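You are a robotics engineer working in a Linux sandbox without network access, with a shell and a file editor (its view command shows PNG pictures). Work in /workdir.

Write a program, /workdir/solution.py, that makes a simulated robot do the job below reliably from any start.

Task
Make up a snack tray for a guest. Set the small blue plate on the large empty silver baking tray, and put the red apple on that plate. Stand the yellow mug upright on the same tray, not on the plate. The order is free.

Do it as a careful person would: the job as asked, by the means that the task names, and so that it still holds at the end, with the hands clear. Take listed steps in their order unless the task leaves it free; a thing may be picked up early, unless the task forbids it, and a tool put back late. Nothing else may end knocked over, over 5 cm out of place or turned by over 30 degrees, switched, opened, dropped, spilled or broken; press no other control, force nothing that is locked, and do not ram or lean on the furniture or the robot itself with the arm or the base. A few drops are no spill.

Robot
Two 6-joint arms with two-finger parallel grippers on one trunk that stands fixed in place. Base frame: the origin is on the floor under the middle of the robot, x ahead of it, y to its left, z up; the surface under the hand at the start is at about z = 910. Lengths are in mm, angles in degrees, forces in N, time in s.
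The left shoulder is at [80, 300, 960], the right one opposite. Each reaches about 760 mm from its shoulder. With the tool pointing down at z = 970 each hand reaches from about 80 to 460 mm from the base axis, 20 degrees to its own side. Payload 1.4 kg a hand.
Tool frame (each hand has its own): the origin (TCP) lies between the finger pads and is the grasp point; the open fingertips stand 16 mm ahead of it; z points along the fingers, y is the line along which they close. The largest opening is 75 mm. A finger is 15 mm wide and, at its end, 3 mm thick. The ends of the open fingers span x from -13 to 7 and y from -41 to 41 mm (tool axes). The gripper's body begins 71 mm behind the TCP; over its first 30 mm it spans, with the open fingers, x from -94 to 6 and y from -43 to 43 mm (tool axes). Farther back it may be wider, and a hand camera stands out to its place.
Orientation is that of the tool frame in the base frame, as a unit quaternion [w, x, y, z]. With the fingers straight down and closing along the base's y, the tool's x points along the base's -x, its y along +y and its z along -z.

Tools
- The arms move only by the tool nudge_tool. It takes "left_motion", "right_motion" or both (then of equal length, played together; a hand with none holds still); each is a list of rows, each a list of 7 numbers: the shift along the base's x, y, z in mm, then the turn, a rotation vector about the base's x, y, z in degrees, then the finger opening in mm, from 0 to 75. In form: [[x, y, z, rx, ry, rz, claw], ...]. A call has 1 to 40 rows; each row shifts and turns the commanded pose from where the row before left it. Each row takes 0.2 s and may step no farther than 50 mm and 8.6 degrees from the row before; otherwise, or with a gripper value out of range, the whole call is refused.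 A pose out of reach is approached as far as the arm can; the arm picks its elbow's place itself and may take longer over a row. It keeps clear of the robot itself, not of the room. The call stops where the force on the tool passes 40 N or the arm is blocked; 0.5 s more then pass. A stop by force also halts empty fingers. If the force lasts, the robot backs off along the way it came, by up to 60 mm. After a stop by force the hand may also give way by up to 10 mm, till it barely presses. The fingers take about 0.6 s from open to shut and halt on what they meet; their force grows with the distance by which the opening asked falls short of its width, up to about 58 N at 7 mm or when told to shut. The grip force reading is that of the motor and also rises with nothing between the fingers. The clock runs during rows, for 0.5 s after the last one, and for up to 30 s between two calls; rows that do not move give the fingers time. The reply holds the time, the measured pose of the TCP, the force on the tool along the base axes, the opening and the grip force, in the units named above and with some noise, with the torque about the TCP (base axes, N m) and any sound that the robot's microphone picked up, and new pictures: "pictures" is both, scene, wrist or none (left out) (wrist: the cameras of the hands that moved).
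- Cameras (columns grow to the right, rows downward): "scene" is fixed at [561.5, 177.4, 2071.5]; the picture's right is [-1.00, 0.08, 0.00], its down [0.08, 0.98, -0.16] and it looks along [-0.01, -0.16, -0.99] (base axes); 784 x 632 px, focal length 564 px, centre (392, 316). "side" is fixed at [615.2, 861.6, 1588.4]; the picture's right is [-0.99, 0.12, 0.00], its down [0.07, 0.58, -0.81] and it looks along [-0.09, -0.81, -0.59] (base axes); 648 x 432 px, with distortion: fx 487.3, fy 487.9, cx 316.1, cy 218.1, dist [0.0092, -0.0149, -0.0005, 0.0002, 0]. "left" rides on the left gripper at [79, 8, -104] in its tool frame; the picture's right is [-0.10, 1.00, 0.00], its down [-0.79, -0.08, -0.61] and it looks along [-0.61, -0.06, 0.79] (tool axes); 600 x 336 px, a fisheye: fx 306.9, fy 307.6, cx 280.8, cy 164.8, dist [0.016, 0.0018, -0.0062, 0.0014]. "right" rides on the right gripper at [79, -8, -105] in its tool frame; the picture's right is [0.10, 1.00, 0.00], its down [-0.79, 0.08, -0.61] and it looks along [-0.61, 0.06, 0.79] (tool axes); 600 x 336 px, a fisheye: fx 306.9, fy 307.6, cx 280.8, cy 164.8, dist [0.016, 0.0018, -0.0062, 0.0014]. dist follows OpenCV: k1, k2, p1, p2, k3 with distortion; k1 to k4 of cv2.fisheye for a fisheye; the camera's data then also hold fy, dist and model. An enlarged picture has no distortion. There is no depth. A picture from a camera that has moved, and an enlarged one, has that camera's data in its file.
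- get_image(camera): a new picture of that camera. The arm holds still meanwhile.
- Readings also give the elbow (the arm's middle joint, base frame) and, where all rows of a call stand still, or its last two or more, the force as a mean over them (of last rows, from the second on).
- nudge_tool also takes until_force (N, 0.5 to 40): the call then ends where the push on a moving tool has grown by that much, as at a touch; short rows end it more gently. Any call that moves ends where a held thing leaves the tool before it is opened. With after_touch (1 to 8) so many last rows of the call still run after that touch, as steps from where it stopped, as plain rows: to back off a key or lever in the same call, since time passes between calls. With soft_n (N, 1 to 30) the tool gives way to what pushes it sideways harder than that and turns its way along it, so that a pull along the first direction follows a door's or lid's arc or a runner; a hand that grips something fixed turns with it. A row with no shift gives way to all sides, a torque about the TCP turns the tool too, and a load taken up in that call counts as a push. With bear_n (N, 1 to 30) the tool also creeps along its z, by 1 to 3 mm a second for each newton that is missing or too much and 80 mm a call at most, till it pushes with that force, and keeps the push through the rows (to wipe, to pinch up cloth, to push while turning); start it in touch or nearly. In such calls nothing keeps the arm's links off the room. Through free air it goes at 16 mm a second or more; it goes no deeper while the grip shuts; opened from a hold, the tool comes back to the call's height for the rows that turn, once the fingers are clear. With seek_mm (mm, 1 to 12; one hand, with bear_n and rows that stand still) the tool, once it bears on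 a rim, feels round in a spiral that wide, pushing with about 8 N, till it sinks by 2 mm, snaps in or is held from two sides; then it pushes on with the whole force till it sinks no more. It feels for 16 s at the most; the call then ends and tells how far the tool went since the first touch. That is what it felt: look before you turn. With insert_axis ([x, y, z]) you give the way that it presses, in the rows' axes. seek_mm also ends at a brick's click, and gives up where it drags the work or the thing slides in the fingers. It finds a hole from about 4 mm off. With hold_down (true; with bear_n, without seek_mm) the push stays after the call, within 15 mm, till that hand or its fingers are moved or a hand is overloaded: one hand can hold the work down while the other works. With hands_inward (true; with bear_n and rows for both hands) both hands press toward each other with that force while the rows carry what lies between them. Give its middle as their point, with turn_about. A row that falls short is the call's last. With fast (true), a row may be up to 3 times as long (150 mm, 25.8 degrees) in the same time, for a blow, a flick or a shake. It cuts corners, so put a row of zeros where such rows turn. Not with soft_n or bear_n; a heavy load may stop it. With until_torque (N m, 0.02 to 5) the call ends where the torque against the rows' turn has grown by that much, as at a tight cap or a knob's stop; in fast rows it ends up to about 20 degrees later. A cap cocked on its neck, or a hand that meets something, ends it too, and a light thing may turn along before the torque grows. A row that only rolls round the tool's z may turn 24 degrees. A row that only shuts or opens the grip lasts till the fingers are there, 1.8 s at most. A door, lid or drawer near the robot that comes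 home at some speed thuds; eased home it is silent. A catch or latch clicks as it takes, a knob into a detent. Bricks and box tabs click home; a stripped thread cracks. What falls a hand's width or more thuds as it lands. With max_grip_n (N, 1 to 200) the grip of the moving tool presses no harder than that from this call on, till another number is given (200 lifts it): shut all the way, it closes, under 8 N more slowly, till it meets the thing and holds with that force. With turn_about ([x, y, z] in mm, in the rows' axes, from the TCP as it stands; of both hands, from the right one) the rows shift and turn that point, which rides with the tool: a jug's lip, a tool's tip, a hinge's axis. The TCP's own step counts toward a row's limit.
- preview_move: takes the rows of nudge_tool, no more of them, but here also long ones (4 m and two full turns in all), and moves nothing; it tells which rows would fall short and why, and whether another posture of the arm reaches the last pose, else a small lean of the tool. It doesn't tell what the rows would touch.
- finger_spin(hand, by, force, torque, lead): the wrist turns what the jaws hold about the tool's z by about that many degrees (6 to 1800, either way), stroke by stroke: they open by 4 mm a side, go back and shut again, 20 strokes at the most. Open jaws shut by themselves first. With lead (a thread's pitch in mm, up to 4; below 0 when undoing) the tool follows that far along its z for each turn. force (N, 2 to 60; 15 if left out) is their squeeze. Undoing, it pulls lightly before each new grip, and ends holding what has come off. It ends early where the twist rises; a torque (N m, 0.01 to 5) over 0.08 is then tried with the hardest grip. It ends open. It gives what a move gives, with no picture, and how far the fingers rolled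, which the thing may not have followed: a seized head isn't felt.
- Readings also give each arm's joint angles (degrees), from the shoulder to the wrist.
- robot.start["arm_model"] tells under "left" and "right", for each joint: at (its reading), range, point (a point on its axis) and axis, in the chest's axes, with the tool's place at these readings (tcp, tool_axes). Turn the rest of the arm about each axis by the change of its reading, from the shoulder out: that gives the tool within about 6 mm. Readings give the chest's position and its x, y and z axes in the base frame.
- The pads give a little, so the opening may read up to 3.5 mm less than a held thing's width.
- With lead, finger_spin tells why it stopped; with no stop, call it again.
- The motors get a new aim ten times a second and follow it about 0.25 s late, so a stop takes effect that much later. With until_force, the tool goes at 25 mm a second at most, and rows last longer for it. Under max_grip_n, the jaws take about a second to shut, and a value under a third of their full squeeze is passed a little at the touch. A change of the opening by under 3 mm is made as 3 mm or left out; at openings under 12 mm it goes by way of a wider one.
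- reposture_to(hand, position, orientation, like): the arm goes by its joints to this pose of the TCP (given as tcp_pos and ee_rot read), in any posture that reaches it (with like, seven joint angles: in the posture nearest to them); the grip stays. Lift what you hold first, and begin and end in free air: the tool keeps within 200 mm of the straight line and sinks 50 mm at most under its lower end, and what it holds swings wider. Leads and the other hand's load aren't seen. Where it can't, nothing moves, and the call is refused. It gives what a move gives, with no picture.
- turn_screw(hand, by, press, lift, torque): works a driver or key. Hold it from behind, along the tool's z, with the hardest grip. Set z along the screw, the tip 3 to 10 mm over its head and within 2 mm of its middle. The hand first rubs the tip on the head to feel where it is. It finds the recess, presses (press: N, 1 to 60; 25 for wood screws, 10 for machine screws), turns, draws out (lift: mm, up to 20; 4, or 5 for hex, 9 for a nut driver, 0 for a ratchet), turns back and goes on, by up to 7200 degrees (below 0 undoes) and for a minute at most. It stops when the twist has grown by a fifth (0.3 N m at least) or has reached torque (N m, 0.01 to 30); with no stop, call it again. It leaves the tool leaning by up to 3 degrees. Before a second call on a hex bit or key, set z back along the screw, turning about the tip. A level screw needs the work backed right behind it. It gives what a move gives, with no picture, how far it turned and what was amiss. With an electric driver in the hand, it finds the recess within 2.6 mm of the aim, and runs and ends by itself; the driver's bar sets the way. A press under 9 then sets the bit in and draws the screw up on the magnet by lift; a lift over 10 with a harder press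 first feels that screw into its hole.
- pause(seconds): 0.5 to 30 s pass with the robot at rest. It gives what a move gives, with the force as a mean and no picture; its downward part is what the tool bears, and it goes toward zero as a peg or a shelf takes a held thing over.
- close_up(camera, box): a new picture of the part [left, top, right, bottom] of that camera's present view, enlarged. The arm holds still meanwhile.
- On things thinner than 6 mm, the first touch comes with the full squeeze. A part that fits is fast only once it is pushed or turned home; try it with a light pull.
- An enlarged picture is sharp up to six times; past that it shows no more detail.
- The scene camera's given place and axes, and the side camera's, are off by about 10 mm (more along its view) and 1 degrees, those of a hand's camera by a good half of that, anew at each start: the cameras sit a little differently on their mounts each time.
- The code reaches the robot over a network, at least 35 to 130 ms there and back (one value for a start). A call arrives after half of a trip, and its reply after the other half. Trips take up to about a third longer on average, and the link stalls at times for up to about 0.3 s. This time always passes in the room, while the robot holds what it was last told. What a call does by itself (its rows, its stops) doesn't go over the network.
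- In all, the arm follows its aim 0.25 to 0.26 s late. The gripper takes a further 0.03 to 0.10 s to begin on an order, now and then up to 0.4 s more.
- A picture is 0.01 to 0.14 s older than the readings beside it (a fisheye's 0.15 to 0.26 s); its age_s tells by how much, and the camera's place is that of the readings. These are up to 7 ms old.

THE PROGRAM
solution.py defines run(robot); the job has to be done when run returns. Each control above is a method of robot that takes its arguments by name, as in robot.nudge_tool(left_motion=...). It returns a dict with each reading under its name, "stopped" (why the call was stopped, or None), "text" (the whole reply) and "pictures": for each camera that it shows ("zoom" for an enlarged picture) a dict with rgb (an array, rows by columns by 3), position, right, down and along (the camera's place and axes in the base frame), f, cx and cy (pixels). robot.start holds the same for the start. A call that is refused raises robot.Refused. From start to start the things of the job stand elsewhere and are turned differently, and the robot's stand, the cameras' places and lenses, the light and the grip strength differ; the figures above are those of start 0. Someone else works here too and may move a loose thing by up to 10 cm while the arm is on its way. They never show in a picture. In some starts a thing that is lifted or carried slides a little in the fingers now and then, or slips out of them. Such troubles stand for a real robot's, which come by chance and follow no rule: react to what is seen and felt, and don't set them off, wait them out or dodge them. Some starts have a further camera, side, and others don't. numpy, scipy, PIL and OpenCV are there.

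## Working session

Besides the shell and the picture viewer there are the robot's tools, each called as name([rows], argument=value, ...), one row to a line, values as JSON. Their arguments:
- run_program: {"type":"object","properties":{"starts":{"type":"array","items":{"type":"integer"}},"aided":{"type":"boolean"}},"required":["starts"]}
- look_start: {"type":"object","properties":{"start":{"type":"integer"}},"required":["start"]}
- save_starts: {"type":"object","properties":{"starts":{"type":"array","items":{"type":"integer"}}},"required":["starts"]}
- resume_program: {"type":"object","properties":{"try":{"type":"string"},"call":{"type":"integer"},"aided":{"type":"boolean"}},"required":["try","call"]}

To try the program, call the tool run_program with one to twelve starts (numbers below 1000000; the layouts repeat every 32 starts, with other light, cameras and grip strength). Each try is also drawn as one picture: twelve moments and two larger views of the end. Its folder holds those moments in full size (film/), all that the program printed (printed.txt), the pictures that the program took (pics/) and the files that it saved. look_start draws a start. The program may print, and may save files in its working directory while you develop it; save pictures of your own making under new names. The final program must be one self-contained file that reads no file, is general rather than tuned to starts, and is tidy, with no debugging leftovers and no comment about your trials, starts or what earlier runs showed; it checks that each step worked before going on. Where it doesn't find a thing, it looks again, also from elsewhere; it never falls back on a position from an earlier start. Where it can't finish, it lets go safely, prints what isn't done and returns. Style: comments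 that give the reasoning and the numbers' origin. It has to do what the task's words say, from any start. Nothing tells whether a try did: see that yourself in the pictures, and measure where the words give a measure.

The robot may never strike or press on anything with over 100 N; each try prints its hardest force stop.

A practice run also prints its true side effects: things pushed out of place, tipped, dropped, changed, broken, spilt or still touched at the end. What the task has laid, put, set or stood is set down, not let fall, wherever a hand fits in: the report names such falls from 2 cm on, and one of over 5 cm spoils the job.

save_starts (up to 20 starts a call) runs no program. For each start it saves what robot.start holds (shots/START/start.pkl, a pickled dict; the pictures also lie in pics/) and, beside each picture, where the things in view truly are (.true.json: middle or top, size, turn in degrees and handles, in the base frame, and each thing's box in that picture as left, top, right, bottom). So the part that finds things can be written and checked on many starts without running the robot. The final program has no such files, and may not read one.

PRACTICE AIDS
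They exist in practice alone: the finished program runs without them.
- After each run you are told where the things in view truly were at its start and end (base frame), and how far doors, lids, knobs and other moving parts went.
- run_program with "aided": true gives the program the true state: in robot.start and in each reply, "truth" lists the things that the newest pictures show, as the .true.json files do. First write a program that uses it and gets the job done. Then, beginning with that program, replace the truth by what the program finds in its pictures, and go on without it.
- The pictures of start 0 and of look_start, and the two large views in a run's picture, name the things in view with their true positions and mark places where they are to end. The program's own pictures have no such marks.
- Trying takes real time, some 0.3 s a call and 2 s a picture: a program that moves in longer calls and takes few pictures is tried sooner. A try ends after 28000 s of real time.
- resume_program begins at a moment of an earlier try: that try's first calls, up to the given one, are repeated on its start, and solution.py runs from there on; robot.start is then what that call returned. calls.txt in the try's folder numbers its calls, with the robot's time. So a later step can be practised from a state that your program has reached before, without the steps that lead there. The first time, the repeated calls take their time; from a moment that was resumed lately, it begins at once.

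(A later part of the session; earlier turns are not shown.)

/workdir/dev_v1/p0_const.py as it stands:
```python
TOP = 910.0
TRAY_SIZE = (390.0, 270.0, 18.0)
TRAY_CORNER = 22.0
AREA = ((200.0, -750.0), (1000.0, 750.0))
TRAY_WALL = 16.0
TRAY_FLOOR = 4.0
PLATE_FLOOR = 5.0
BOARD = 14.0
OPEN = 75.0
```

```bash
cd /workdir; cat dev/p0_const.py dev/p1*.py
```

```text
"""Makes up a snack tray: the blue plate on the baking tray, the apple on the plate, the mug beside it.

The scene camera gives the layout, to within a few centimetres. Each grasp is then steered by the hand's own
camera, which measures the thing against the fingers, so that the errors of the arm's readings drop out. Things
are carried low and in short stretches, with a look after each, and are set down by feel. After every attempt
the arm leaves the view and a new survey decides what is still to do; the same loop takes up a thing that was
moved or has slipped. Lengths are in mm and angles in degrees, in the base frame unless stated.
"""
import cv2
import numpy as np
from scipy import ndimage, optimize
from scipy.spatial.transform import Rotation

TOP = 910.0                                     # height of the worktop, from the robot's description
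AREA = ((200.0, -750.0), (1000.0, 750.0))       # the part of it that the two arms can reach, with a margin
OPEN = 75.0                                     # the fingers' largest opening
CAMERA = np.array([79.0, 0.0, -104.0])          # about where a hand's camera sits, in the tool frame

# Sizes of the things, as measured on them; the shapes of the plate, apple and mug follow the picture functions.
TRAY_SIZE = (390.0, 270.0, 18.0)
TRAY_CORNER = 22.0      # radius of the tray's corners
TRAY_WALL = 16.0        # from its outer edge to its flat floor
TRAY_FLOOR = 4.0        # height of that floor over the worktop
PLATE_FLOOR = 5.0       # height of the plate's flat middle over its foot
BOARD = 14.0            # thickness of the dark stone board

UP = np.array([0.0, 0.0, 1.0])


def unit(v):
    return v / np.linalg.norm(v, axis=-1, keepdims=True)


def turn(vector_deg):
    """Rotation matrix of a rotation vector in degrees."""
    return Rotation.from_rotvec(vector_deg, degrees=True).as_matrix()


def turn_between(a, b):
    """Rotation vector (degrees, base axes) that takes orientation a to b."""
    return Rotation.from_matrix(b @ a.T).as_rotvec(degrees=True)


def heading(degrees):
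    """Level unit vector(s) at this angle from the base's x."""
    a = np.radians(degrees)
    return np.stack([np.cos(a), np.sin(a), np.zeros_like(a)], axis=-1)


def bearing(v):
    """Angle of a direction from the base's x, seen from above."""
    return np.degrees(np.arctan2(v[1], v[0]))


def wrap(degrees):
    return (degrees + 180.0) % 360.0 - 180.0


def tool_axes(yaw, tilt, roll):
    """Tool orientation: fingers tilted from straight down toward `yaw`, then rolled about themselves."""
    down = np.diag([-1.0, 1.0, -1.0])
    return (turn(np.multiply.outer(yaw, UP)) @ turn(np.multiply.outer(tilt, [0, -1, 0])) @ down
            @ turn(np.multiply.outer(roll, UP)))


def combinations(*values):
    """Every combination of the given values, as flat arrays."""
    return [g.ravel() for g in np.meshgrid(*values, indexing="ij")]


def between(a, b, t):
    """The pose a fraction t of the way from pose a to pose b."""
    return a[0] + t * (b[0] - a[0]), turn(t * turn_between(a[1], b[1])) @ a[1]


def stacked(poses):
    """A list of poses as one array of places and one of orientations."""
    return tuple(np.array(part) for part in zip(*poses))


def apart(a, b):
    """Level distance between points."""
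    return np.linalg.norm((a - b)[..., :2], axis=-1)


class View:
    """A picture with its camera model; points are in the base frame."""

    def __init__(self, picture):
        self.rgb = np.ascontiguousarray(picture["rgb"])
        self.height, self.width = self.rgb.shape[:2]
        self.position = np.array(picture["position"], float)
        self.axes = np.column_stack([picture[k] for k in ("right", "down", "along")]).astype(float)
        self.f = np.array([picture["f"], picture.get("fy", picture["f"])], float)
        self.centre = np.array([picture["cx"], picture["cy"]], float)
        self.model = picture.get("model")
        self.dist = np.array(picture.get("dist", np.zeros(5)), float)
        self.hidden = np.zeros((self.height, self.width), np.uint8)    # where the robot's own hand is
        # Ratios of the colour channels hardly change with shade; the 8 keeps the grain of dark parts quiet.
        logs = np.log(cv2.GaussianBlur(self.rgb.astype(np.float32), (0, 0), 0.8) + 8)
        self.light = logs.mean(axis=2)
        self.red = logs[..., 0] - logs[..., 1]
        self.warm = logs[..., 1] - logs[..., 2]

    def _fisheye(self, angle):
        a2 = angle * angle
        k = self.dist
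        return angle * (1 + a2 * (k[0] + a2 * (k[1] + a2 * (k[2] + a2 * k[3]))))

    def _radial(self, r2):
        return 1 + r2 * (self.dist[0] + r2 * self.dist[1])

    def project(self, points):
        """Pixel positions of points."""
        c = (np.asarray(points, float) - self.position) @ self.axes
        if self.model == "fisheye":
            r = np.maximum(np.hypot(c[..., 0], c[..., 1]), 1e-9)
            xy = c[..., :2] * (self._fisheye(np.arctan2(r, c[..., 2])) / r)[..., None]
        else:
            xy = c[..., :2] / np.maximum(c[..., 2:], 1e-6)
            xy = xy * self._radial(np.minimum((xy * xy).sum(-1), 2.0))[..., None]
        return xy * self.f + self.centre

    def rays(self, pixels):
        """Unit directions in which these pixels look."""
        xy = (np.asarray(pixels, float) - self.centre) / self.f
        r = np.maximum(np.linalg.norm(xy, axis=-1), 1e-9)
        if self.model == "fisheye":
            angle = r.copy()
            for _ in range(4):
                angle = angle + r - self._fisheye(angle)
            c = np.concatenate([xy * (np.sin(angle) / r)[..., None], np.cos(angle)[..., None]], -1)
        else:
            xy = xy / self._radial(r * r)[..., None]
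            c = unit(np.concatenate([xy, np.ones_like(r)[..., None]], -1))
        return c @ self.axes.T

    def on_level(self, pixels, z):
        """Where the rays through these pixels meet the level plane at height z."""
        d = self.rays(pixels)
        return self.position + d * ((z - self.position[2]) / np.minimum(d[..., 2:], -1e-3))

    def shows(self, pixels):
        """Which pixel positions lie within the picture and are not behind the hand."""
        u, v = np.round(pixels[..., 0]).astype(int), np.round(pixels[..., 1]).astype(int)
        within = (u >= 2) & (v >= 2) & (u < self.width - 2) & (v < self.height - 2)
        return within & (self.hidden[np.where(within, v, 0), np.where(within, u, 0)] == 0)

    def pixels_per_mm(self, point):
        return self.f[0] / np.linalg.norm(point - self.position)


def sample(image, pixels):
    """Bilinear values of an image at pixel positions of any shape."""
    return ndimage.map_coordinates(image, [pixels[..., 1], pixels[..., 0]], order=1, mode="nearest")
```

```bash
cd /workdir; cat dev/p2*.py dev/p3*.py
```

```text
class Trouble(Exception):
    """A step did not work; the job goes on with a fresh look."""


class Linkage:
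    """Closed-form kinematics of one arm, with the lengths taken from robot.start["arm_model"].

    Angles: swing about the upright, shoulder, elbow, wrist pitch, wrist yaw (0 in the arm's plane), roll.
    """

    def __init__(self, model, chest):
        swing, shoulder, _, elbow, pitch, yaw, _ = np.array(model["point"]) + chest
        axes = np.array(model["tool_axes"])
        tcp = np.array(model["tcp"]) + chest
        self.foot = np.array([swing[0], swing[1], shoulder[2]])
        self.shoulder_out = np.linalg.norm((shoulder - swing)[:2])
        self.upper = np.linalg.norm(elbow - shoulder)
        self.fore = np.linalg.norm(pitch - elbow)
        # The wrist's middle is where the yaw axis passes the pitch joint most closely.
        yaw_axis = unit(np.array(model["axis"][5]))
        wrist = yaw + yaw_axis * ((pitch - yaw) @ yaw_axis)
        self.drop = np.linalg.norm(wrist - pitch)
        self.tcp_from_wrist = axes @ (tcp - wrist) * [1, 0, 1]
        bend = np.degrees(np.arccos(unit(elbow - shoulder) @ unit(pitch - elbow)))
        self.straight = model["at"][3] - bend
        ranges = np.array(model["range"], float)[[0, 1, 3, 4, 5, 6]]
        ranges[0] = [-140, 140]               # what the swing has both ways, whichever way its reading counts
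        ranges[2, 0] = self.straight + 6      # the elbow must not pass through straight and fold downward
        ranges[4] -= 90
        self.low, self.high = ranges.T

    def solve(self, p, R):
        """Joint angles of tool poses (any number), and their room: degrees to the nearest joint's end.

        Near full stretch the elbow turns far for a millimetre, so there 2 mm of reach count as a degree.
        """
        wrist = p - R @ self.tcp_from_wrist - self.foot
        swing = np.arctan2(wrist[..., 1], wrist[..., 0])
        out = heading(np.degrees(swing))
        left = np.cross(UP, out)
        x, z = R[..., 0], R[..., 2]
        yaw = np.arcsin(np.clip((z * left).sum(-1), -1, 1))
        pitch = np.arctan2((z * out).sum(-1), z[..., 2]) % (2 * np.pi)
        r = np.hypot(wrist[..., 0], wrist[..., 1]) - self.drop * np.sin(pitch) - self.shoulder_out
        h = wrist[..., 2] - self.drop * np.cos(pitch)
        d = np.hypot(r, h)
        a, b = self.upper, self.fore
        shoulder = np.arctan2(r, h) - np.arccos(np.clip((a * a + d * d - b * b) / (2 * a * d), -1, 1))
        bend = np.arccos(np.clip((d * d - a * a - b * b) / (2 * a * b), -1, 1))
        elbow = bend + np.radians(self.straight)
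        x0 = np.cross(left, np.sin(pitch)[..., None] * out + np.cos(pitch)[..., None] * UP)
        roll = np.arctan2((x * np.cross(z, x0)).sum(-1), (x * x0).sum(-1))
        q = np.degrees(np.stack(np.broadcast_arrays(swing, shoulder, elbow, pitch - shoulder - elbow, yaw, roll), -1))
        return q, np.minimum(np.minimum(q - self.low, self.high - q).min(-1), (a + b - 2 - d) / 2)

    def joints(self, q):
        """Places of the elbow, the pitch joint and the wrist's middle."""
        out = heading(q[..., 0])

        def link(degrees):
            a = np.radians(degrees)[..., None]
            return np.sin(a) * out + np.cos(a) * UP

        elbow = self.foot + self.shoulder_out * out + self.upper * link(q[..., 1])
        pitch = elbow + self.fore * link(q[..., 1] + q[..., 2] - self.straight)
        return elbow, pitch, pitch + self.drop * link(q[..., 1:4].sum(-1))

    def pose(self, q):
        """Tool pose of one set of joint angles."""
        q = np.asarray(q, float)
        R = tool_axes(q[0], 180 - q[1:4].sum(), 0) @ turn([-q[4], 0, 0]) @ turn([0, 0, q[5]])
        return self.joints(q)[2] + R @ self.tcp_from_wrist, R

    def nearest(self, p, R):
        """This pose, or the nearest within reach at the same height: drawn toward the shoulder and tilted outward."""
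        if self.solve(p, R)[1] >= 1:
            return p, R
        out = heading(bearing(p - self.foot))
        draw, tilt = combinations(np.arange(0, 121, 2.0), np.arange(0, 41, 2.0))
        ps, Rs = p - draw[:, None] * out, turn(tilt[:, None] * np.cross(out, UP)) @ R
        # Tilting swings the camera down, and a load with it, so it counts for more than drawing back.
        best = np.argmin(draw + 6 * tilt + 200 * np.maximum(1 - self.solve(ps, Rs)[1], 0))
        return ps[best], Rs[best]


def eased(count):
    """Fractions of a move, one a row, that start and end gently."""
    t = np.arange(1, count + 1) / count
    return t if count < 4 else 0.4 * t + 0.6 * (1 - np.cos(np.pi * t)) / 2


def length_in_rows(a, b, step):
    """Rows that a move between two poses takes at `step` mm a row; the eased middle is 1.35 times the mean."""
    degrees = min(8.0, step / 4 + 2)
    return 1.35 * max(np.linalg.norm(b[0] - a[0]) / step, np.linalg.norm(turn_between(a[1], b[1])) / degrees)


def line(a, b, step):
    """Poses along the straight way from pose a to pose b."""
    count = int(np.ceil(length_in_rows(a, b, step) - 1e-3))
    return [between(a, b, t) for t in eased(count)] if count > 0 else []


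class Arm:
    """One arm: its readings, its moves and its camera.

    The joints are soft, so each lags its command by a friction angle against its last motion and by the sag under
    a load. Moves name the poses that the readings should show; both lags are added to the commands.
    """

    # Half the play between a joint's rest coming from one side and from the other, in degrees, taken on the low side.
    FRICTION = np.array([0.15, 0.5, 0.3, 0.25, 0.3, 0.25])

    def __init__(self, robot, side):
        self.robot, self.side = robot, side
        self.linkage = Linkage(robot.start["arm_model"][side], np.array(robot.start["chest position"]))
        self._read(robot.start)
        self.aim = self.pose            # the commanded pose
        self.play = np.zeros(6)         # which way each joint last moved, from -1 to 1
        self.sag = np.zeros(6)          # by how much each joint gives under the load
        self.opening = OPEN
        self.sign = 1 if side == "left" else -1
        self.mount = None               # the camera's place and axes in the tool frame
        self.offset = np.zeros(3)       # where this hand sees a thing, less where the scene camera sees it

    @property
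    def pose(self):
        return self.p, self.R

    def _read(self, reply):
        self.reply = reply
        w, x, y, z = reply[self.side + "_ee_rot"]
        self.p = np.array(reply[self.side + "_tcp_pos"], float)
        self.R = Rotation.from_quat([x, y, z, w]).as_matrix()
        self.q = self.linkage.solve(self.p, self.R)[0]
        self.width = reply[self.side + "_gripper_width"]

    def _play(self, aims, wait=0, **options):
        """Sends commanded poses as rows (50 mm and 8.6 degrees at most, 40 a call), then `wait` still rows."""
        rows, last = [], self.aim
        for aim in aims:
            step = np.concatenate([aim[0] - last[0], turn_between(last[1], aim[1])])
            parts = int(max(np.linalg.norm(step[:3]) / 49.0, np.linalg.norm(step[3:]) / 8.5)) + 1
            rows += [[*(step / parts).tolist(), float(self.opening)]] * parts
            last = aim
        rows += [[0.0] * 6 + [float(self.opening)]] * wait
        for first in range(0, len(rows), 40):
            try:
                self._read(self.robot.nudge_tool(**{self.side + "_motion": rows[first:first + 40]}, **options))
            except self.robot.Refused as refusal:
                raise Trouble(f"a move of the {self.side} arm was refused: {refusal}")
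            if self.reply["stopped"]:       # after a stop the robot commands the measured pose
                self.aim, self.play, self.sag = self.pose, np.zeros(6), np.zeros(6)
                raise Trouble(f"the {self.side} arm stopped: {self.reply['stopped']}")
            # The command stays where the arm got to. Still rows don't change it, whatever the reply says of them.
            if aims and "out of reach" in self.reply["text"]:
                last = self._aim_for(self.q)
                break
        self.aim = last

    def _aim_for(self, q):
        """The command under which the joints come to rest at the angles q."""
        aimed = q + self.sag + self.FRICTION * self.play
        return self.linkage.pose(np.clip(aimed, self.linkage.low, self.linkage.high))

    def follow(self, poses, learn=True):
        """Moves through poses; with learn, what is left of the lag afterwards counts as sag from then on."""
        aims, last = [], self.q
        for pose in poses:
            q = self.linkage.solve(*self.linkage.nearest(*pose))[0]
            self.play = np.clip(self.play + (q - last) / 0.1, -1, 1)
            # Near full stretch a short way turns the elbow far, and a brisk turn sets the soft arm swinging by
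            # 30 mm. It may turn by a degree a row at a bend of 14 degrees, by 9 at three times that.
            bend = max(min(q[2], last[2]) - self.linkage.straight, 14)
            parts = int(abs(q[2] - last[2]) / (bend / 14) ** 2) + 1
            aims += [self._aim_for(last + (q - last) * (k + 1) / parts) for k in range(parts)]
            last = q
        self._play(aims)
        if learn:
            lag = self.linkage.solve(*self.aim)[0] - self.q
            self.sag = np.clip(lag - self.FRICTION * self.play, -7, 7)

    def settle(self, p, R, within=1.5, step=20.0, tries=3):
        """Goes straight to a pose and corrects until the readings agree with it."""
        p, R = self.linkage.nearest(p, R)
        for _ in range(tries):
            if np.linalg.norm(self.p - p) < within and np.linalg.norm(turn_between(self.R, R)) < within:
                break
            self.follow(line(self.pose, (p, R), step))

    def relax(self):
        """Commands the present pose, so that the arm neither bears a load nor presses on anything."""
        self.play, self.sag = np.zeros(6), np.zeros(6)
        self._play(line(self.aim, self.pose, 8.0))

    def grip(self, opening, **options):
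        """Opens or shuts the fingers and gives them the time for it."""
        self.opening = opening
        self._play([], wait=2, **options)

    def by_joints(self, a, b, step):
        """Poses from a to b with all joints turning evenly, so that every one is within reach."""
        qa, qb = self.linkage.solve(*a)[0], self.linkage.solve(*b)[0]
        coarse = [self.linkage.pose(qa + t * (qb - qa)) for t in np.linspace(0, 1, 5)]
        count = int(sum(length_in_rows(u, v, step) for u, v in zip(coarse, coarse[1:]))) + 1
        return [self.linkage.pose(qa + t * (qb - qa)) for t in eased(count)]

    def picture(self):
        """A picture of the hand's camera, after a still row: it is up to 0.26 s older than the readings."""
        self._play([], wait=1, pictures="wrist")
        return View(self.reply["pictures"][self.side])

    def calibrate(self, views):
        """Finds where the hand's camera sits; views: pictures of the open hand, the last one from here."""
        view = views[-1]
        shift, contrast = mount_error(view, np.mean([v.light for v in views], axis=0), self.p, self.R, self.width)
        self.mount = (self.R.T @ (view.position - self.p) + shift, self.R.T @ view.axes)
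        return contrast

    def look(self):
        """A picture of the hand's camera, placed by the calibrated mount, with the hand masked out."""
        view = self.picture()
        view.position, view.axes = self.p + self.R @ self.mount[0], self.R @ self.mount[1]
        hide_hand(view, self.p, self.R, self.width)
        return view
```

```bash
cd /workdir; cat dev/p4*.py dev/p5*.py
```

```text
def revolved(profile):
    """Surface points of a round thing from its (radius, height) profile."""
    ring = heading(np.arange(0, 360, 5.0))
    return np.concatenate([r * ring + h * UP for r, h in profile])


def tray_rim():
    """Points round the tray's outer edge, just under its top."""
    half = np.array([TRAY_SIZE[0], TRAY_SIZE[1], 0]) / 2 - [TRAY_CORNER, TRAY_CORNER, 0]
    ring = heading(np.arange(2.5, 360, 5.0))
    return np.sign(ring) * half + TRAY_CORNER * ring + (TRAY_SIZE[2] - 2) * UP


class Shape:
    """What a thing looks like: its surface about the middle of its foot, and a map of its colour.

    contrast: by how much that map falls at the least across the thing's outline.
    """

    def __init__(self, name, surface, colour, contrast, mouth=None, glare=np.inf):
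        self.name, self.surface, self.colour, self.contrast = name, surface, colour, contrast
        self.mouth = mouth      # the ring round an opening that has another colour
        self.glare = glare      # the height from which a glossy top mirrors the window and shows no colour
        self.middle = UP * (surface[:, 2].max() + surface[:, 2].min()) / 2
        self.radius = np.linalg.norm(surface[:, :2], axis=1).max()

    def edges(self, view, foot, R, count=90):
        """Points on the thing's outline (own frame) and picture directions that lead out of its colour."""
        loops = [(self.surface, 1.0)] + ([] if self.mouth is None else [(self.mouth, -1.0)])
        points, normals = [], []
        for cloud, sign in loops:
            pixels = view.project(foot + cloud @ R.T)
            order = cv2.convexHull(pixels.astype(np.float32), returnPoints=False)[:, 0]
            order = np.append(order, order[0])
            run = np.append(0, np.cumsum(np.linalg.norm(np.diff(pixels[order], axis=0), axis=1)))
            at = np.linspace(0, run[-1], count, endpoint=False)
            spread = np.column_stack([np.interp(at, run, cloud[order, k]) for k in range(3)])
            pixels = view.project(foot + spread @ R.T)
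            along = np.roll(pixels, -1, axis=0) - np.roll(pixels, 1, axis=0)
            normal = unit(along[:, ::-1] * [1, -1] + 1e-9)
            points.append(spread)
            normals.append(normal * sign * np.sign((normal * (pixels - pixels.mean(0))).sum()))
        points, normals = np.concatenate(points), np.concatenate(normals)
        keep = points[:, 2] < self.glare
        if self.mouth is not None and unit(view.position - foot) @ R[:, 2] > 0.75 and view.model != "fisheye":
            # Seen steeply from afar, a glossy side only mirrors what it stands on; the rim keeps its colour.
            keep = points[:, 2] > self.mouth[0, 2] - 5
        return points[keep], normals[keep]


class Sighting:
    """Where a thing was seen: the middle of its foot and its orientation.

    visible: the share of its outline that the picture shows; matched: the share of that which lies on an edge.
    """

    def __init__(self, shape, foot, R, matched=0.0, visible=0.0):
        self.shape, self.foot, self.R, self.matched, self.visible = shape, foot, R, matched, visible

    def shifted(self, offset):
        return Sighting(self.shape, self.foot + offset, self.R, self.matched, self.visible)

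    @property
    def tilt(self):
        return np.degrees(np.arccos(np.clip(self.R[2, 2], -1, 1)))

    @property
    def lean(self):
        """The turn that takes the upright to the thing's own axis."""
        return turn(np.degrees(np.cross(UP, self.R[:, 2])))


def blue(view):
    """Blue against red; dark parts are left out, as the black of the robot and the stone board is bluish too."""
    return np.clip(-view.red - view.warm, 0.0, 0.7) * np.clip(view.light - 3.6, 0, 1)


def red(view):
    """The apple runs from red to orange; the mug's yellow and the pinkish sachets are held down."""
    beyond_orange = np.maximum(view.warm - 2.2 * view.red, 0)
    return np.clip(view.red + 0.4 * np.minimum(view.warm, 0.9) - 0.6 * beyond_orange, 0.25, 1.1)


def yellow(view):
    """Wood has about equal red and warm ratios; lettuce has a negative red one."""
    return np.clip(view.warm - view.red + 3 * np.minimum(view.red + 0.02, 0), -0.05, 0.6)


def metal(view):
    """The tray's rim mirrors the white ceiling and window, so it is less red than the wood."""
    return -np.clip(view.red, -0.1, 0.35)


def fit_outline(view, start, freedom, reaches, pivot=None):
    """Moves a shape until its outline lies on colour edges of the picture.

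    freedom: how far (mm, degrees) x, y, z and the turns about them are likely to be from `start`.
    reaches: how far (mm) to look for the edge in each round.
    pivot: the point about which it turns, if not its middle.
    """
    shape = start.shape
    colour = shape.colour(view)
    freedom = np.maximum(np.array(freedom, float), 1e-3)
    scale = view.pixels_per_mm(start.foot + shape.middle)
    blur = max(1.0, 0.7 * scale)
    pivot = start.foot + start.R @ shape.middle if pivot is None else pivot
    x = np.zeros(6)

    def placed(x):
        change = turn(x[3:] * freedom[3:])
        return pivot + x[:3] * freedom[:3] + change @ (start.foot - pivot), change @ start.R

    for reach in reaches:
        foot, R = placed(x)
        points, normals = shape.edges(view, foot, R)
        pixels = view.project(foot + points @ R.T)
        span = max(reach * scale, 2.0)
        offsets = np.arange(-np.ceil(span + 2 * blur), np.ceil(span + 2 * blur) + 0.1, 0.5)
        across = pixels[:, None] + offsets[:, None] * normals[:, None]
        fall = -ndimage.gaussian_filter1d(sample(colour, across), 2 * blur, axis=1, order=1) * 5 * blur
        fall *= ndimage.minimum_filter1d(view.shows(across), int(4 * blur) | 1, axis=1)
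        best = np.argmax(fall * np.exp(-0.5 * (offsets / span) ** 2) * (np.abs(offsets) <= span), axis=1)
        strength = fall[np.arange(len(best)), best] / shape.contrast
        shown = view.shows(pixels + 2 * blur * normals) & view.shows(pixels - 2 * blur * normals)
        use = shown & (strength > 0.5)
        if use.sum() < 12:
            return Sighting(shape, foot, R)
        found = (pixels + offsets[best, None] * normals)[use]
        weight = np.sqrt(np.minimum(strength[use], 1.5) / 1.5)
        slack = max(0.3 * span, 1.0 * scale, 0.8)

        def misses(x):
            foot, R = placed(x)
            return ((view.project(foot + points[use] @ R.T) - found) * normals[use]).sum(1)

        def residuals(x):
            # Far misses count less (Cauchy), and neighbouring points share their errors, hence the half.
            m = misses(x) / slack
            return np.concatenate([0.5 * weight * np.sign(m) * np.sqrt(np.log1p(m * m)) * 2, x])

        x = optimize.least_squares(residuals, x, method="lm", max_nfev=80).x
    close = np.abs(misses(x)) < max(1.8 * scale, 1.2)
    return Sighting(shape, *placed(x), close.sum() / max(shown.sum(), 1), shown.mean())


def likely_places(view, shape, places, R, count):
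    """Those of the given foot places at which the shape's outline best parts its colour from the rest."""
    colour = shape.colour(view)
    scale = view.pixels_per_mm(places.mean(0) + shape.middle)
    size = int(4 * scale) | 1
    inner = cv2.dilate(cv2.blur(colour, (3, 3)), np.ones((size, size), np.uint8))
    outer = cv2.blur(colour, (size, size))
    # To save time, only the places are scored at which a dozen points of the surface meet the most colour.
    probes = 0.9 * (shape.surface[::len(shape.surface) // 12 + 1] - shape.middle) + shape.middle
    tint = sample(inner * (view.hidden == 0), view.project(places[:, None] + probes @ R.T)).mean(1)
    places = places[np.argsort(-tint)[:6000]]
    score = np.zeros(len(places))
    cell = np.floor(places[:, :2] / 80) @ [1, 1000]       # the outline changes with the place
    for key in np.unique(cell):
        here = cell == key
        points, normals = shape.edges(view, places[here].mean(0), R, 36)
        pixels = view.project(places[here, None] + points @ R.T)
        inside, outside = pixels - 2.5 * scale * normals, pixels + 7 * scale * normals
        shown = view.shows(inside) & view.shows(outside)
        step = np.minimum(sample(inner, inside) - sample(outer, outside), 2.5 * shape.contrast)
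        score[here] = (step * shown).sum(1) / np.maximum(shown.sum(1), 0.5 * len(points))
    best = []
    while len(best) < count and score.max() > 0.35 * shape.contrast:
        best.append(places[score.argmax()])
        score[np.linalg.norm(places - best[-1], axis=1) < 20] = 0
    return best


def grid(low, high, z, step=4.0):
    """Places at height z between two corners."""
    x, y = np.mgrid[low[0]:high[0]:step, low[1]:high[1]:step]
    return np.column_stack([x.ravel(), y.ravel(), np.full(x.size, z)])


def find(view, shape, places, freedom, R=np.eye(3), least=0.5):
    """The best sighting of a shape among the given foot places, or None."""
    fits = [fit_outline(view, Sighting(shape, place, R), freedom, (9, 6, 4, 3, 3))
            for place in likely_places(view, shape, places, R, 3)]
    fits = [fit for fit in fits if fit.matched >= least and fit.visible >= 0.3]
    return max(fits, key=lambda fit: fit.matched * np.sqrt(fit.visible), default=None)


def turned_to_handle(view, mug):
    """The mug's sighting with its x along the handle."""
    ways = heading(np.arange(0, 360, 5.0))
    loop = HANDLE[:, :1] * ways[:, None] + HANDLE[:, 1:] * UP
    pixels = view.project(mug.foot + loop @ mug.R.T)
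    body = np.zeros_like(view.hidden)
    outline = view.project(mug.foot + (MUG.surface * [1.1, 1.1, 1]) @ mug.R.T)
    cv2.fillConvexPoly(body, cv2.convexHull(outline.round().astype(np.int32)), 1)
    shown = view.shows(pixels) & (sample(body, pixels) == 0)
    size = int(4 * view.pixels_per_mm(mug.foot)) | 1
    colour = sample(cv2.dilate(yellow(view), np.ones((size, size), np.uint8)), pixels)
    wood = np.median(colour[shown]) if shown.any() else 0.0
    # What is hidden may be the handle: it counts a little, so that it wins where no handle shows.
    score = np.where(shown, np.minimum((colour - wood) / 0.3, 1.0), 0.25).mean(1)
    score = ndimage.gaussian_filter1d(score, 1.0, mode="wrap")
    return Sighting(MUG, mug.foot, mug.R @ turn([0, 0, 5.0 * score.argmax()]), mug.matched, mug.visible)


def find_clutter(view, known):
    """Upright cylinders (x, y, radius, top) over the green and yellow things that are not part of the job."""
    step = 4.0
    tint, shown, xy = top_view(view, view.warm - view.red, TOP + 25, step)
    light, redness = (top_view(view, image, TOP + 25, step)[0] for image in (view.light, view.red))
    coloured = (tint > np.median(tint[shown]) + 0.22) & (light > 3.9) & shown
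    for shape, radius in ((MUG, 100), (APPLE, 40)):       # the mug's rim is far above the level that is looked at
        if shape in known:
            coloured &= apart(xy, known[shape].foot[:2]) > radius
    coloured = ndimage.binary_dilation(ndimage.binary_opening(coloured), iterations=1)
    # The green lettuce is 46 mm high; the two yellow biscuits on their board end at 32.
    patches, count = ndimage.label(coloured)
    green = np.append(False, ndimage.mean(redness, patches, np.arange(1, count + 1)) < 0)[patches]
    rows = np.dstack([xy, np.full(green.shape, 6.0), TOP + np.where(green, 46, 32)])
    return rows[::2, ::2][coloured[::2, ::2]]


def top_view(view, image, z, step):
    """An image of this view as seen from straight above at height z, over the work area; rows run along x."""
    x, y = np.mgrid[AREA[0][0]:AREA[1][0]:step, AREA[0][1]:AREA[1][1]:step]
    pixels = view.project(np.stack([x, y, np.full(x.shape, float(z))], -1))
    return sample(image, pixels), view.shows(pixels), np.stack([x, y], -1)


def is_dark(view, light):
    """The stone board and the robot have less than 40 % of the brightness of the wood that fills most of a picture."""
    return light < np.percentile(view.light, 70) - 0.9


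def find_tray(view, height_freedom=0):
    """The tray: a bright rectangle of its size whose rim is less red and more streaked than the wood round it."""
    step, z = 3.0, TOP + TRAY_SIZE[2]
    light, shown, xy = top_view(view, view.light, z, step)
    grey = top_view(view, metal(view), z, step)[0]
    streaks = np.minimum(ndimage.gaussian_gradient_magnitude(light, 0.7), 0.15)
    rimlike = ((grey + 1.5 * streaks) * shown + -0.2 * ~shown).astype(np.float32)
    dark = (is_dark(view, light) | ~shown).astype(np.float32)
    k = np.arange(-85, 86) * step
    offsets = np.stack(np.meshgrid(k, k, indexing="ij"), -1)
    best = (-1.0, None)
    for yaw in np.arange(-90.0, 90.0, 3.0):
        depth = tray_depth(offsets @ turn([0, 0, yaw])[:2, :2])
        rim, beyond, floor = (depth > 0) & (depth < 12), (depth < -5) & (depth > -15), depth > 20
        score = (cv2.filter2D(rimlike, -1, rim / rim.sum() - beyond / beyond.sum())
                 - 0.3 * cv2.filter2D(dark, -1, floor / floor.sum()))
        if score.max() > best[0]:
            place = xy.reshape(-1, 2)[score.argmax()]
            best = (score.max(), Sighting(TRAY, np.append(place, TOP), turn([0, 0, yaw])))
    # The whole rim stands out from the wood by about 0.15; more than half of that is asked for.
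    return fit_outline(view, best[1], [10, 10, height_freedom, 0, 0, 3], (8, 5, 4)) if best[0] > 0.09 else None


def tray_depth(local):
    """How far points (tray's own x, y) lie inside its outer edge; negative outside."""
    d = np.abs(local[..., :2]) - (np.array(TRAY_SIZE[:2]) / 2 - TRAY_CORNER)
    return TRAY_CORNER - np.linalg.norm(np.maximum(d, 0), axis=-1) - np.minimum(d.max(-1), 0)


# Profiles are (radius, height) in mm. Of the plate only the rim shows as an edge.
PLATE = Shape("plate", revolved([(75, 17.5)]), blue, 0.12)
APPLE = Shape("apple", revolved([(19, 0), (29.3, 17), (32.7, 34), (28.5, 51), (19, 59.5)]), red, 0.12, glare=52)
MUG = Shape("mug", revolved([(36, 0)] + [(40, h) for h in np.linspace(6, 91, 8)]), yellow, 0.12,
            mouth=revolved([(36, 91)]))
TRAY = Shape("tray", tray_rim(), metal, 0.06)
# The middle line of the mug's handle: distance from the mug's axis, height.
HANDLE = np.array([(50, 78), (59, 77), (67, 71), (71, 60), (71, 48), (68, 36), (60, 26), (50, 22)], float)


# A finger's outline as its hand's camera sees it, from the pad's back edge round the tip to the outer face:
# tool x, distance from the pad's face, tool z. Traced in pictures of the open hand.
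FINGER_OUTLINE = np.array([(-22, 0, -4), (-8, 0, 11.2), (-4, 0, 14.7), (5, 0, 15), (6, 2, 16), (6, 3.5, 14),
                           (6, 7.7, -10), (6, 15.6, -30)])
# The finger as solid slices: tool z, back edge (tool x), thickness. The front edge stays at x = 6.
FINGER_SLICES = np.array([(15, -6, 3.5), (2, -16, 5.5), (-10, -28, 8), (-34, -48, 17.5), (-50, -62, 25),
                          (-54, -94, 26), (-71, -94, 26)])


def finger_slices(width, side, heights):
    """Corners of one finger's cross-sections at these tool z."""
    z, back, thick = FINGER_SLICES[::-1].T
    return np.array([[(x, side * (width / 2 + y), h) for x in (6, np.interp(h, z, back))
                      for y in (0, np.interp(h, z, thick))] for h in heights])


def hide_hand(view, p, R, width):
    """Marks the hand's own fingers and rail in the picture of its camera."""
    rail = np.array([(x, y, z) for x in (-94, 8) for y in np.linspace(-60, 60, 7) for z in (-62, -95)])
    parts = [rail]
    for side in (-1, 1):
        slices = finger_slices(width, side, np.arange(16.0, -72, -8))
        parts += [np.concatenate(pair) for pair in zip(slices, slices[1:])]
    for part in parts:
        cv2.fillConvexPoly(view.hidden, cv2.convexHull(view.project(p + part @ R.T).round().astype(np.int32)), 1)
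    view.hidden = cv2.dilate(view.hidden, np.ones((7, 7), np.uint8))


def mount_error(view, light, p, R, width):
    """How far (tool axes) a hand's camera sits from its stated place, judged by its dark fingertips.

    light: mean brightness of pictures taken at this opening, in which only the fingers stay put.
    Returns the shift and the mean contrast along the worse of the two fingers.
    """
    run = np.append(0, np.cumsum(np.linalg.norm(np.diff(FINGER_OUTLINE, axis=0), axis=1)))
    at = np.sort(np.append(np.linspace(0, run[-1], 26), np.linspace(run[3], run[5], 6)))
    outline = np.column_stack([np.interp(at, run, FINGER_OUTLINE[:, k]) for k in range(3)]) + [0, width / 2, 0]
    points = p + np.array([outline * [1, -1, 1], outline]) @ R.T
    pixels = view.project(points)
    normals = unit(np.gradient(pixels, axis=1)[..., ::-1] * [1, -1])
    normals *= np.sign((normals * (pixels - pixels.mean(1, keepdims=True))).sum((1, 2)))[:, None, None]

    def contrast(shifts, gap):
        pixels = view.project(points - (shifts @ view.axes.T)[:, None, None])
        step = sample(light, pixels + gap * normals) - sample(light, pixels - gap * normals)
        return np.tanh(step / 0.8).mean(2)

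    best = np.zeros(3)
    for reach, count, gap in ((18.0, 10, 3.5), (3.0, 5, 1.5), (0.8, 4, 1.0)):
        k = np.linspace(-reach, reach, 2 * count + 1)
        shifts = best + np.stack(np.meshgrid(k, k, 1.8 * k), -1).reshape(-1, 3)
        best = shifts[contrast(shifts, gap).sum(1).argmax()]
    return R.T @ view.axes @ best, contrast(best[None], 2.0).min()


def hand_balls(width, sign):
    """A hand (sign: 1 left, -1 right) as balls in the tool frame: middles and radii; surface points have none."""
    fingers = [finger_slices(width, side, [15, 4, -8, -21, -34, -48, -56, -71]) for side in (-1, 1)]
    fingers += [(f[3:, :2] + f[3:, 2:]) / 2 for f in fingers]
    rail = np.column_stack(combinations([-94, -69, -44, -19, 6], [-43, 43], [-71, -86, -101]))
    ends = np.column_stack(combinations([-94, 6], [-15, 15], [-71, -101]))
    points = np.concatenate([f.reshape(-1, 3) for f in fingers] + [rail, ends])
    # The motor lies on the roll axis, 44 mm beside the TCP; the camera is a 20 mm cube on a stalk.
    balls = np.array([(-44, 0, -120, 36), (-44, 0, -145, 36), (-44, 0, -170, 36), (15, 0, -128, 10),
                      (48, 0, -118, 12), (82, 8 * sign, -108, 17)], float)
    return np.concatenate([points, balls[:, :3]]), np.append(np.zeros(len(points)), balls[:, 3])
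```

```bash
cd /workdir; cat dev/p6*.py
```

```text
# The opening on the way to a thing and from it: the plate's leaves its lower finger clear of the surface, the
# mug's leaves 17 mm to either side of its wall.
OPENINGS = {PLATE: 20.0, MUG: 40.0, APPLE: OPEN}
# Openings that mean a hold: the 5 to 7 mm of the crockery and the apple's 64 to 67, less what the pads give.
HELD_WIDTHS = {PLATE: (1.5, 12.0), MUG: (1.5, 16.0), APPLE: (30.0, 72.0)}
# Distances before the grasp at which the hand looks; at the last one the fingertips are just short of the thing.
LOOKS = {PLATE: (85, 40, 22), MUG: (80, 42), APPLE: (85, 48, 22)}
# Room left under a carried thing: about as much as it can sink in the grip before it leaves the fingers.
# With the tray's 18 mm rim that keeps it under the 50 mm from which a fall does harm.
HEADROOM = {PLATE: 22.0, MUG: 28.0, APPLE: 18.0}
STRETCH = 130.0     # a load is looked at again after this far at most
# (radius, height) rings of each thing's lower side; the first is the ring it stands on.
UNDERSIDES = {PLATE: [(45, 0), (60, 8), (75, 16)], APPLE: [(12, 0), (26, 10), (33, 28)], MUG: [(37, 0), (40, 45)]}


class Table:
    """What stands on the worktop, as one camera sees it."""

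    def __init__(self, tray, things, clutter=(), floor=TOP):
        self.tray, self.things, self.clutter, self.floor = tray, things, np.reshape(clutter, (-1, 4)), floor

    def shifted(self, offset):
        """The same as a camera sees it that finds everything so much farther on."""
        return Table(self.tray.shifted(offset), {s: t.shifted(offset) for s, t in self.things.items()},
                     self.clutter + [offset[0], offset[1], 0, offset[2]], self.floor + offset[2])

    def without(self, shape):
        return Table(self.tray, {s: t for s, t in self.things.items() if s is not shape}, self.clutter, self.floor)

    def depth(self, points):
        """How far points lie inside the tray's outer edge."""
        return tray_depth((points - self.tray.foot) @ self.tray.R)

    def cylinders(self):
        """Upright cylinders (x, y, radius, top) that hold everything but the tray."""
        rows = [(*t.foot[:2], s.radius, t.foot[2] + s.surface[:, 2].max()) for s, t in self.things.items()]
        if MUG in self.things:
            mug = self.things[MUG]
            rows += [(*(mug.foot + r * mug.R[:, 0])[:2], 10.0, mug.foot[2] + HANDLE[0, 1] + 6) for r in (52, 67)]
        return np.concatenate([np.reshape(rows, (-1, 4)), self.clutter])

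    def gap(self, points, slack=0.0):
        """Distance from each point to the nearest thing, the tray's rim or the worktop (taken `slack` lower)."""

        def to_block(beside, above):
            return np.hypot(np.maximum(beside, 0), np.maximum(above, 0)) + np.minimum(np.maximum(beside, above), 0)

        flat = points.reshape(-1, 3)
        depth, height = self.depth(flat), flat[:, 2] - self.floor
        gap = np.minimum(to_block(np.maximum(-depth, depth - TRAY_WALL), height - TRAY_SIZE[2]), height + slack)
        if PLATE in self.things:        # a dish, so that fingers may reach into it
            plate = self.things[PLATE].foot
            out = apart(flat, plate)
            top = plate[2] + np.interp(out, [UNDERSIDES[PLATE][0][0], PLATE.radius], [PLATE_FLOOR, 19])
            gap = np.minimum(gap, to_block(out - PLATE.radius, flat[:, 2] - top))
        for x, y, radius, top in self.without(PLATE).cylinders():
            near = np.flatnonzero((flat[:, 2] < top + 100) & (np.abs(flat[:, 1] - y) < radius + 100))
            beside = np.hypot(flat[near, 0] - x, flat[near, 1] - y) - radius
            gap[near] = np.minimum(gap[near], to_block(beside, flat[near, 2] - top))
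        return gap.reshape(points.shape[:-1])


class Load:
    """A thing in the hand: its foot and orientation in the tool frame."""

    def __init__(self, thing, p, R):
        self.shape, self.foot, self.axes = thing.shape, R.T @ (thing.foot - p), R.T @ thing.R

    def at(self, p, R):
        """Where the thing is with the tool at this pose."""
        return Sighting(self.shape, p + R @ self.foot, R @ self.axes)

    def underside(self):
        """Points (tool frame) that would touch first when it is carried."""
        ring = heading(np.arange(0, 360, 20.0))
        points = np.concatenate([r * ring + h * UP for r, h in UNDERSIDES[self.shape]])
        if self.shape is MUG:
            points = np.concatenate([points, [(r + 5, 0, h - 5) for r, h in HANDLE[3:]]])
        return self.foot + points @ self.axes.T


def shortfall(value, wanted):
    """Cost of having less than a wanted margin: 0 with all of it, 1 with none, steeply more below none."""
    return (np.maximum(wanted - value, 0) / wanted) ** 2 + 2.0 * np.maximum(-value, 0)


def clearance(arm, p, R, width, table, slack=0.0):
    """For each tool pose, the least distance from the hand and arm to anything on the worktop."""
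    middles, radii = hand_balls(width, arm.sign)
    hand = p[:, None] + middles @ R.transpose(0, 2, 1)
    elbow, pitch, _ = arm.linkage.joints(arm.linkage.solve(p, R)[0])
    # The elbow's housing stands 65 mm out from its axis; the forearm tapers from it to 40.
    forearm = elbow[:, None] + np.linspace(0, 1, 7)[:, None] * (pitch - elbow)[:, None]
    return np.minimum((table.gap(hand, slack) - radii).min(1),
                      (table.gap(forearm) - [65, 50, 40, 40, 40, 40, 40]).min(1))


def cheapest(arm, shape, p, R, way, cost, table, wanted, keep):
    """Adds to each pose's cost its want of reach and of clearance, there and along `way`; sorts by the sum.

    The room of 14 degrees or 28 mm is for what a closer look may still change. Only the `keep` best poses by
    reach are tested for clearance. At the plate one fingertip has to come within 2 mm of the surface.
    """
    stations = [p + t * way for t in (0.0, 0.33, 0.66, 1.0)]
    room = arm.linkage.solve(p, R)[1]
    cost = cost + 2 * shortfall(room, 14) + 3 * shortfall(room, 6) + shortfall(arm.linkage.solve(stations[-1], R)[1], 6)
    order = np.argsort(cost)[:keep]
    slack = 12.0 if shape is PLATE else 0.0
    gap = np.min([clearance(arm, s[order], R[order], OPENINGS[shape], table, slack) for s in stations], axis=0)
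    cost = cost[order] + 3 * shortfall(gap, wanted)
    return order[np.argsort(cost)], np.sort(cost)


class Grasp:
    """A way to take a thing: the tool's pose and way back out, relative to the thing's foot and upright."""

    def __init__(self, offset, R, way, cost):
        self.offset, self.R, self.way, self.cost = offset, R, way, cost

    def pose(self, thing, back=0.0):
        """Tool pose `back` mm before the grasp. A thing that stands flat shows the hand which way is truly up."""
        return thing.foot + thing.lean @ (self.offset + back * self.way), thing.lean @ self.R


def way_out(shape, R):
    """Direction in which the hand leaves a thing: back along the fingers, from the mug's rim more upward."""
    return unit(UP - R[..., 2]) if shape is MUG else -R[..., 2]


def view_cost(thing, cameras, table, in_vain):
    """Cost of looking at a thing from these places; in_vain: the directions from which that has failed.

    Before the apple the camera hangs low. What stands between them hides a part of its outline, and the rest then
    seems to belong to a smaller, farther one.
    """
    middle = thing.foot + thing.shape.middle
    cost = np.zeros(len(cameras))
    for direction in in_vain:       # 0.3 is 17 degrees
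        cost += np.exp(-(np.linalg.norm(unit(cameras - middle) - direction, axis=1) / 0.3) ** 2)
    if thing.shape is APPLE:
        t = np.array([0.35, 0.5, 0.65, 0.8])
        sight = cameras[:, None] + t[:, None] * (middle - cameras)[:, None]
        cost += 1.5 * np.clip(1 - table.gap(sight, slack=50) / (t * APPLE.radius), 0, 1).max(1)
    return cost


def grasps(arm, thing, table, in_vain=()):
    """Ways to take a thing, the best first; of those that hold it alike only the best."""
    ahead = bearing(thing.foot - arm.linkage.foot)
    shape = thing.shape
    if shape is PLATE:
        # The rim is a cone that slopes by 30 degrees: one finger goes under it at that slope, 18 mm deep and
        # 5 mm below it. The pads' middle is 5 mm off the TCP, and a rim that is held off its middle rolls.
        yaw, tilt, roll = combinations(ahead + np.arange(-70, 71, 7.0), [60.0], [-90.0, 90.0])
        R = tool_axes(yaw, tilt, roll)
        across = R[..., 1] * np.sign(R[:, 2:, 1])
        offset = -75 * heading(yaw) + 17 * UP + 3 * R[..., 2] + (OPENINGS[PLATE] / 2 - 5) * across + 5 * R[..., 0]
        # The camera is best on the robot's inner side, where nothing tall stands.
        cost, kind = ((yaw - ahead) / 70) ** 2 + 0.3 * (R[:, 1, 0] * arm.sign > 0), roll
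    elif shape is MUG:
        # The mug is wider than the fingers open, so they pinch its wall where it runs along their tilt, with the
        # tips 24 mm below the rim. The inner finger's edges then meet the rim evenly on both sides.
        yaw, tilt, side = combinations(ahead + np.arange(-70, 71, 10.0), np.arange(10, 59, 4.0), [-1.0, 1.0])
        R = tool_axes(yaw, tilt, 0 * yaw)
        middle = 24 * (np.tan(np.radians(45 - tilt)) - np.tan(np.radians(tilt))) / 2
        offset = 38 * heading(yaw + 90 * side) + (92 - 24) * UP - 0.7 * middle[:, None] * heading(yaw) - 15 * R[..., 2]
        from_handle = np.abs(wrap(yaw + 90 * side - bearing(thing.R[:, 0])))
        cost = ((yaw - ahead) / 100) ** 2 + ((tilt - 20) / 30) ** 2 + shortfall(from_handle - 35, 40)
        kind = 2 * tilt + side
    else:
        # The apple is 64 to 67 mm wide and the fingers open 75: the pads go round its middle. At full stretch the
        # fingertips, 15 mm ahead of the TCP, do; a roll then swings the camera out from under the hand.
        yaw, tilt, roll, short = combinations(ahead + np.arange(-60, 61, 10.0), np.arange(22, 77, 3.0),
                                              np.arange(-50, 51, 5.0), [-3.0, 3.0, 7.0, 10.0])
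        R = tool_axes(yaw, tilt, roll)
        offset = 31 * UP + np.interp(short, [-3, 12], [6, -3])[:, None] * R[..., 0] - short[:, None] * R[..., 2]
        cost = ((yaw - ahead) / 120) ** 2 + ((tilt - 25) / 80) ** 2 + (roll / 90) ** 2 + ((short + 3) / 14) ** 2
        kind = tilt
    way = way_out(shape, R)
    # Up to 7 degrees, a lean is the error of the arm's readings, which the worktop shares.
    lean = thing.lean if thing.tilt > 7 else np.eye(3)
    p, back, others = thing.foot + offset @ lean.T, LOOKS[shape][0] * way, table.without(shape)
    cost = cost + view_cost(thing, p + back + lean @ R @ CAMERA, others, in_vain)
    order, cost = cheapest(arm, shape, p, lean @ R, back, cost, others, 14, keep=2000)
    firsts = np.sort(np.unique(kind[order], return_index=True)[1])
    return [Grasp(offset[order[k]], R[order[k]], way[order[k]], cost[k]) for k in firsts]


def tray_spots(table, least_depth):
    """Places on the tray's floor, 10 mm apart, at least so far inside its outer edge."""
    x, y = combinations(np.arange(-190, 191, 10.0), np.arange(-130, 131, 10.0))
    spots = table.tray.foot + np.column_stack([x, y, np.full(x.size, TRAY_FLOOR)]) @ table.tray.R.T
    return spots[table.depth(spots) >= least_depth]


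def mug_spot_cost(table, spots, plates, shoulder, apple_follows):
    """Cost of the mug at each spot (columns) with the plate at each of its places (rows).

    It should have 30 mm to the plate and to the tray's wall, twice what the aim may be off. Beyond 470 mm from
    the shoulder the hand can't stay steep enough for a firm pinch.
    """
    beside = apart(spots, plates[:, None]) - PLATE.radius - MUG.radius
    cost = (2 * shortfall(beside - 6, 30) + 2 * shortfall(table.depth(spots) - TRAY_WALL - MUG.radius - 4, 26)
            + (np.maximum(apart(spots, shoulder) - 470, 0) / 150) ** 2)
    if apple_follows:
        # The hand that brings the apple lies low over the 220 mm behind it, on the way and most of all at the plate.
        hindrance = 0
        for t in (0.0, 0.25, 0.5):
            apples = (plates + t * (table.things[APPLE].foot - plates))[:, None]
            toward = unit((shoulder - apples) * [1, 1, 0])
            along = np.clip(((spots - apples) * toward).sum(-1), 0, 220)
            aside = apart(spots, apples + along[..., None] * toward)
            hindrance = np.maximum(hindrance, (1 - t) * (np.maximum(110 - aside, 0) / 110) ** 2)
        cost = cost + hindrance * (1 + (apart(plates, shoulder) / 600) ** 6)[:, None]
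    return cost


def spots_for(shape, table, shoulder, apple_follows):
    """Places where a thing may be set down, and their costs; shoulder: that of the arm for the mug and apple."""
    if shape is APPLE:
        # The plate's floor is flat for 45 mm round its middle, so the apple may stand a little toward the arm.
        plate = table.things[PLATE].foot
        off = np.array([0.0, 8.0, 16.0])
        return plate + PLATE_FLOOR * UP + off[:, None] * unit((shoulder - plate) * [1, 1, 0]), (off / 22) ** 2
    mug_spots = tray_spots(table, TRAY_WALL + MUG.radius + 6)
    if shape is MUG:
        plate = table.things[PLATE].foot if PLATE in table.things else table.tray.foot
        spots, cost = mug_spots, mug_spot_cost(table, mug_spots, plate[None], shoulder, apple_follows)[0]
    else:
        # The plate has to leave a good spot for the mug, and to lie where the apple can easily be brought.
        spots = tray_spots(table, PLATE.radius + 14)
        cost = (1.5 * shortfall(table.depth(spots) - PLATE.radius - 10, 30)
                + (np.maximum(apart(spots, shoulder) - 560, 0) / 100) ** 2
                + mug_spot_cost(table, mug_spots, spots, shoulder, apple_follows).min(1))
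    for x, y, radius, _ in table.without(shape).without(PLATE).cylinders():
        cost = cost + 2 * shortfall(apart(spots, np.array([x, y, 0])) - radius - shape.radius - 5, 20)
    best = np.argsort(cost)[:40]
    return spots[best], cost[best]


def placing(arm, load, spots, spot_cost, table, last=None):
    """The best tool pose at which the load stands on one of the spots, and its cost; last: the pose chosen before."""
    shape = load.shape
    # The tool's orientation with the load upright and the fingers pointing along the base's x.
    upright = load.axes.T
    upright = turn([0, 0, -bearing(upright[:, 2])]) @ upright
    # Leaning the load (its far side down) lifts the hand off the tray's rim; it rocks flat as it is let go.
    # The mug may have a drink in it, so its lean costs most; the apple can't leave the dish.
    leans, banks, tolerated = {PLATE: ([0.0, 3, 6, 9, 12], [0.0], 14), MUG: ([-12.0, -6, 0, 6, 12], [0.0], 6),
                               APPLE: (np.arange(-18, 25, 6.0), np.arange(-24, 25, 12.0), 18)}[shape]
    spot, swing, lean, bank = combinations(np.arange(len(spots)), np.arange(-70, 71, 7.0), leans, banks)
    yaw = bearing((spots[spot] - arm.linkage.foot).T) + swing
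    R = turn(yaw[:, None] * UP) @ turn(np.column_stack([bank, lean, 0 * lean])) @ upright
    slant = np.hypot(lean, bank)
    p = spots[spot] + UNDERSIDES[shape][0][0] * np.sin(np.radians(slant))[:, None] * UP - R @ load.foot
    cost = spot_cost[spot] + (swing / 110) ** 2 + (slant / tolerated) ** 2
    if last is not None:        # small changes of the picture shouldn't send the hand to and fro
        cost = cost + np.minimum(apart(p, last[0]) / 100 + np.linalg.norm(R - last[1], axis=(1, 2)) / 2, 0.6)
    if shape is MUG:
        handle = spots[spot] + (HANDLE[:, 0].max() + 5) * R @ load.axes[:, 0]
        cost = cost + shortfall(table.depth(handle) + 15, 35)
        for x, y, radius, _ in table.cylinders():
            cost = cost + shortfall(apart(handle, np.array([x, y, 0])) - radius - 5, 20)
    order, cost = cheapest(arm, shape, p, R, 50 * way_out(shape, R), cost, table, 8 if shape is PLATE else 14, keep=600)
    return (p[order[0]], R[order[0]]), cost[0]


def at_level(arm, pose, z):
    """A pose brought to height z, or the nearest to that within reach."""
    return arm.linkage.nearest(np.append(pose[0][:2], z), pose[1])


def route(arm, goal, table):
    """The lowest way of an empty hand to a pose that clears the things on the worktop: up, across and down."""
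    best = (-np.inf, None)
    for level in max(arm.p[2], goal[0][2]) + np.arange(0, 120, 10.0):
        a, b = at_level(arm, arm.pose, level), at_level(arm, goal, level)
        path = line(arm.pose, a, 35) + arm.by_joints(a, b, 45) + line(b, goal, 30)
        p, R = stacked([arm.pose] + path)
        # The 28 mm cover the cameras' error and the arm's straying; near its ends a way can't be clearer than they are.
        spare = clearance(arm, p, R, max(arm.width, arm.opening), table) - 28
        excused = np.minimum(*(min(spare[k], 0) - 2 + 0.25 * np.linalg.norm(p - p[k], axis=1) for k in (0, -1)))
        worst = (spare - np.minimum(excused, 0)).min()
        if worst >= 0:
            return path
        if worst > best[0] + 1:
            best = (worst, path)
    return best[1]


def stretch(arm, load, goal, table):
    """The next part of a load's way to over `goal`, as low as it can be: poses, and whether it is the last part.

    It runs straight, so that the load stays upright, but bends aside where that saves lifting it over something.
    """
    parts = np.ceil(max(apart(arm.p, goal[0]), 1.0) / STRETCH)
    p, R = between(arm.pose, goal, 1 / parts)
    options = []
    for aside in (0.0,) if parts == 1 else (0.0, -25.0, 25.0, -50.0, 50.0):
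        end = (arm.p + turn(aside * UP) @ (p - arm.p), R)
        for level in goal[0][2] + np.arange(16, 170, 4.0):
            a, b = at_level(arm, arm.pose, level), at_level(arm, end, level)
            across = [a] + line(a, b, 22)
            ps, Rs = stacked(across)
            # 10 mm to all sides, and the rest of the headroom below.
            sunk = ps[:, None] + load.underside() @ Rs.transpose(0, 2, 1) - (HEADROOM[load.shape] - 10) * UP
            if table.gap(sunk).min() >= 10 and clearance(arm, ps, Rs, arm.width, table).min() >= 14:
                break
        options.append((max(level - goal[0][2], 45) + 0.5 * apart(b[0], goal[0]), line(arm.pose, a, 16) + across))
        if level - goal[0][2] <= 50 and aside == 0:
            break
    return min(options, key=lambda option: option[0])[1], parts == 1
```

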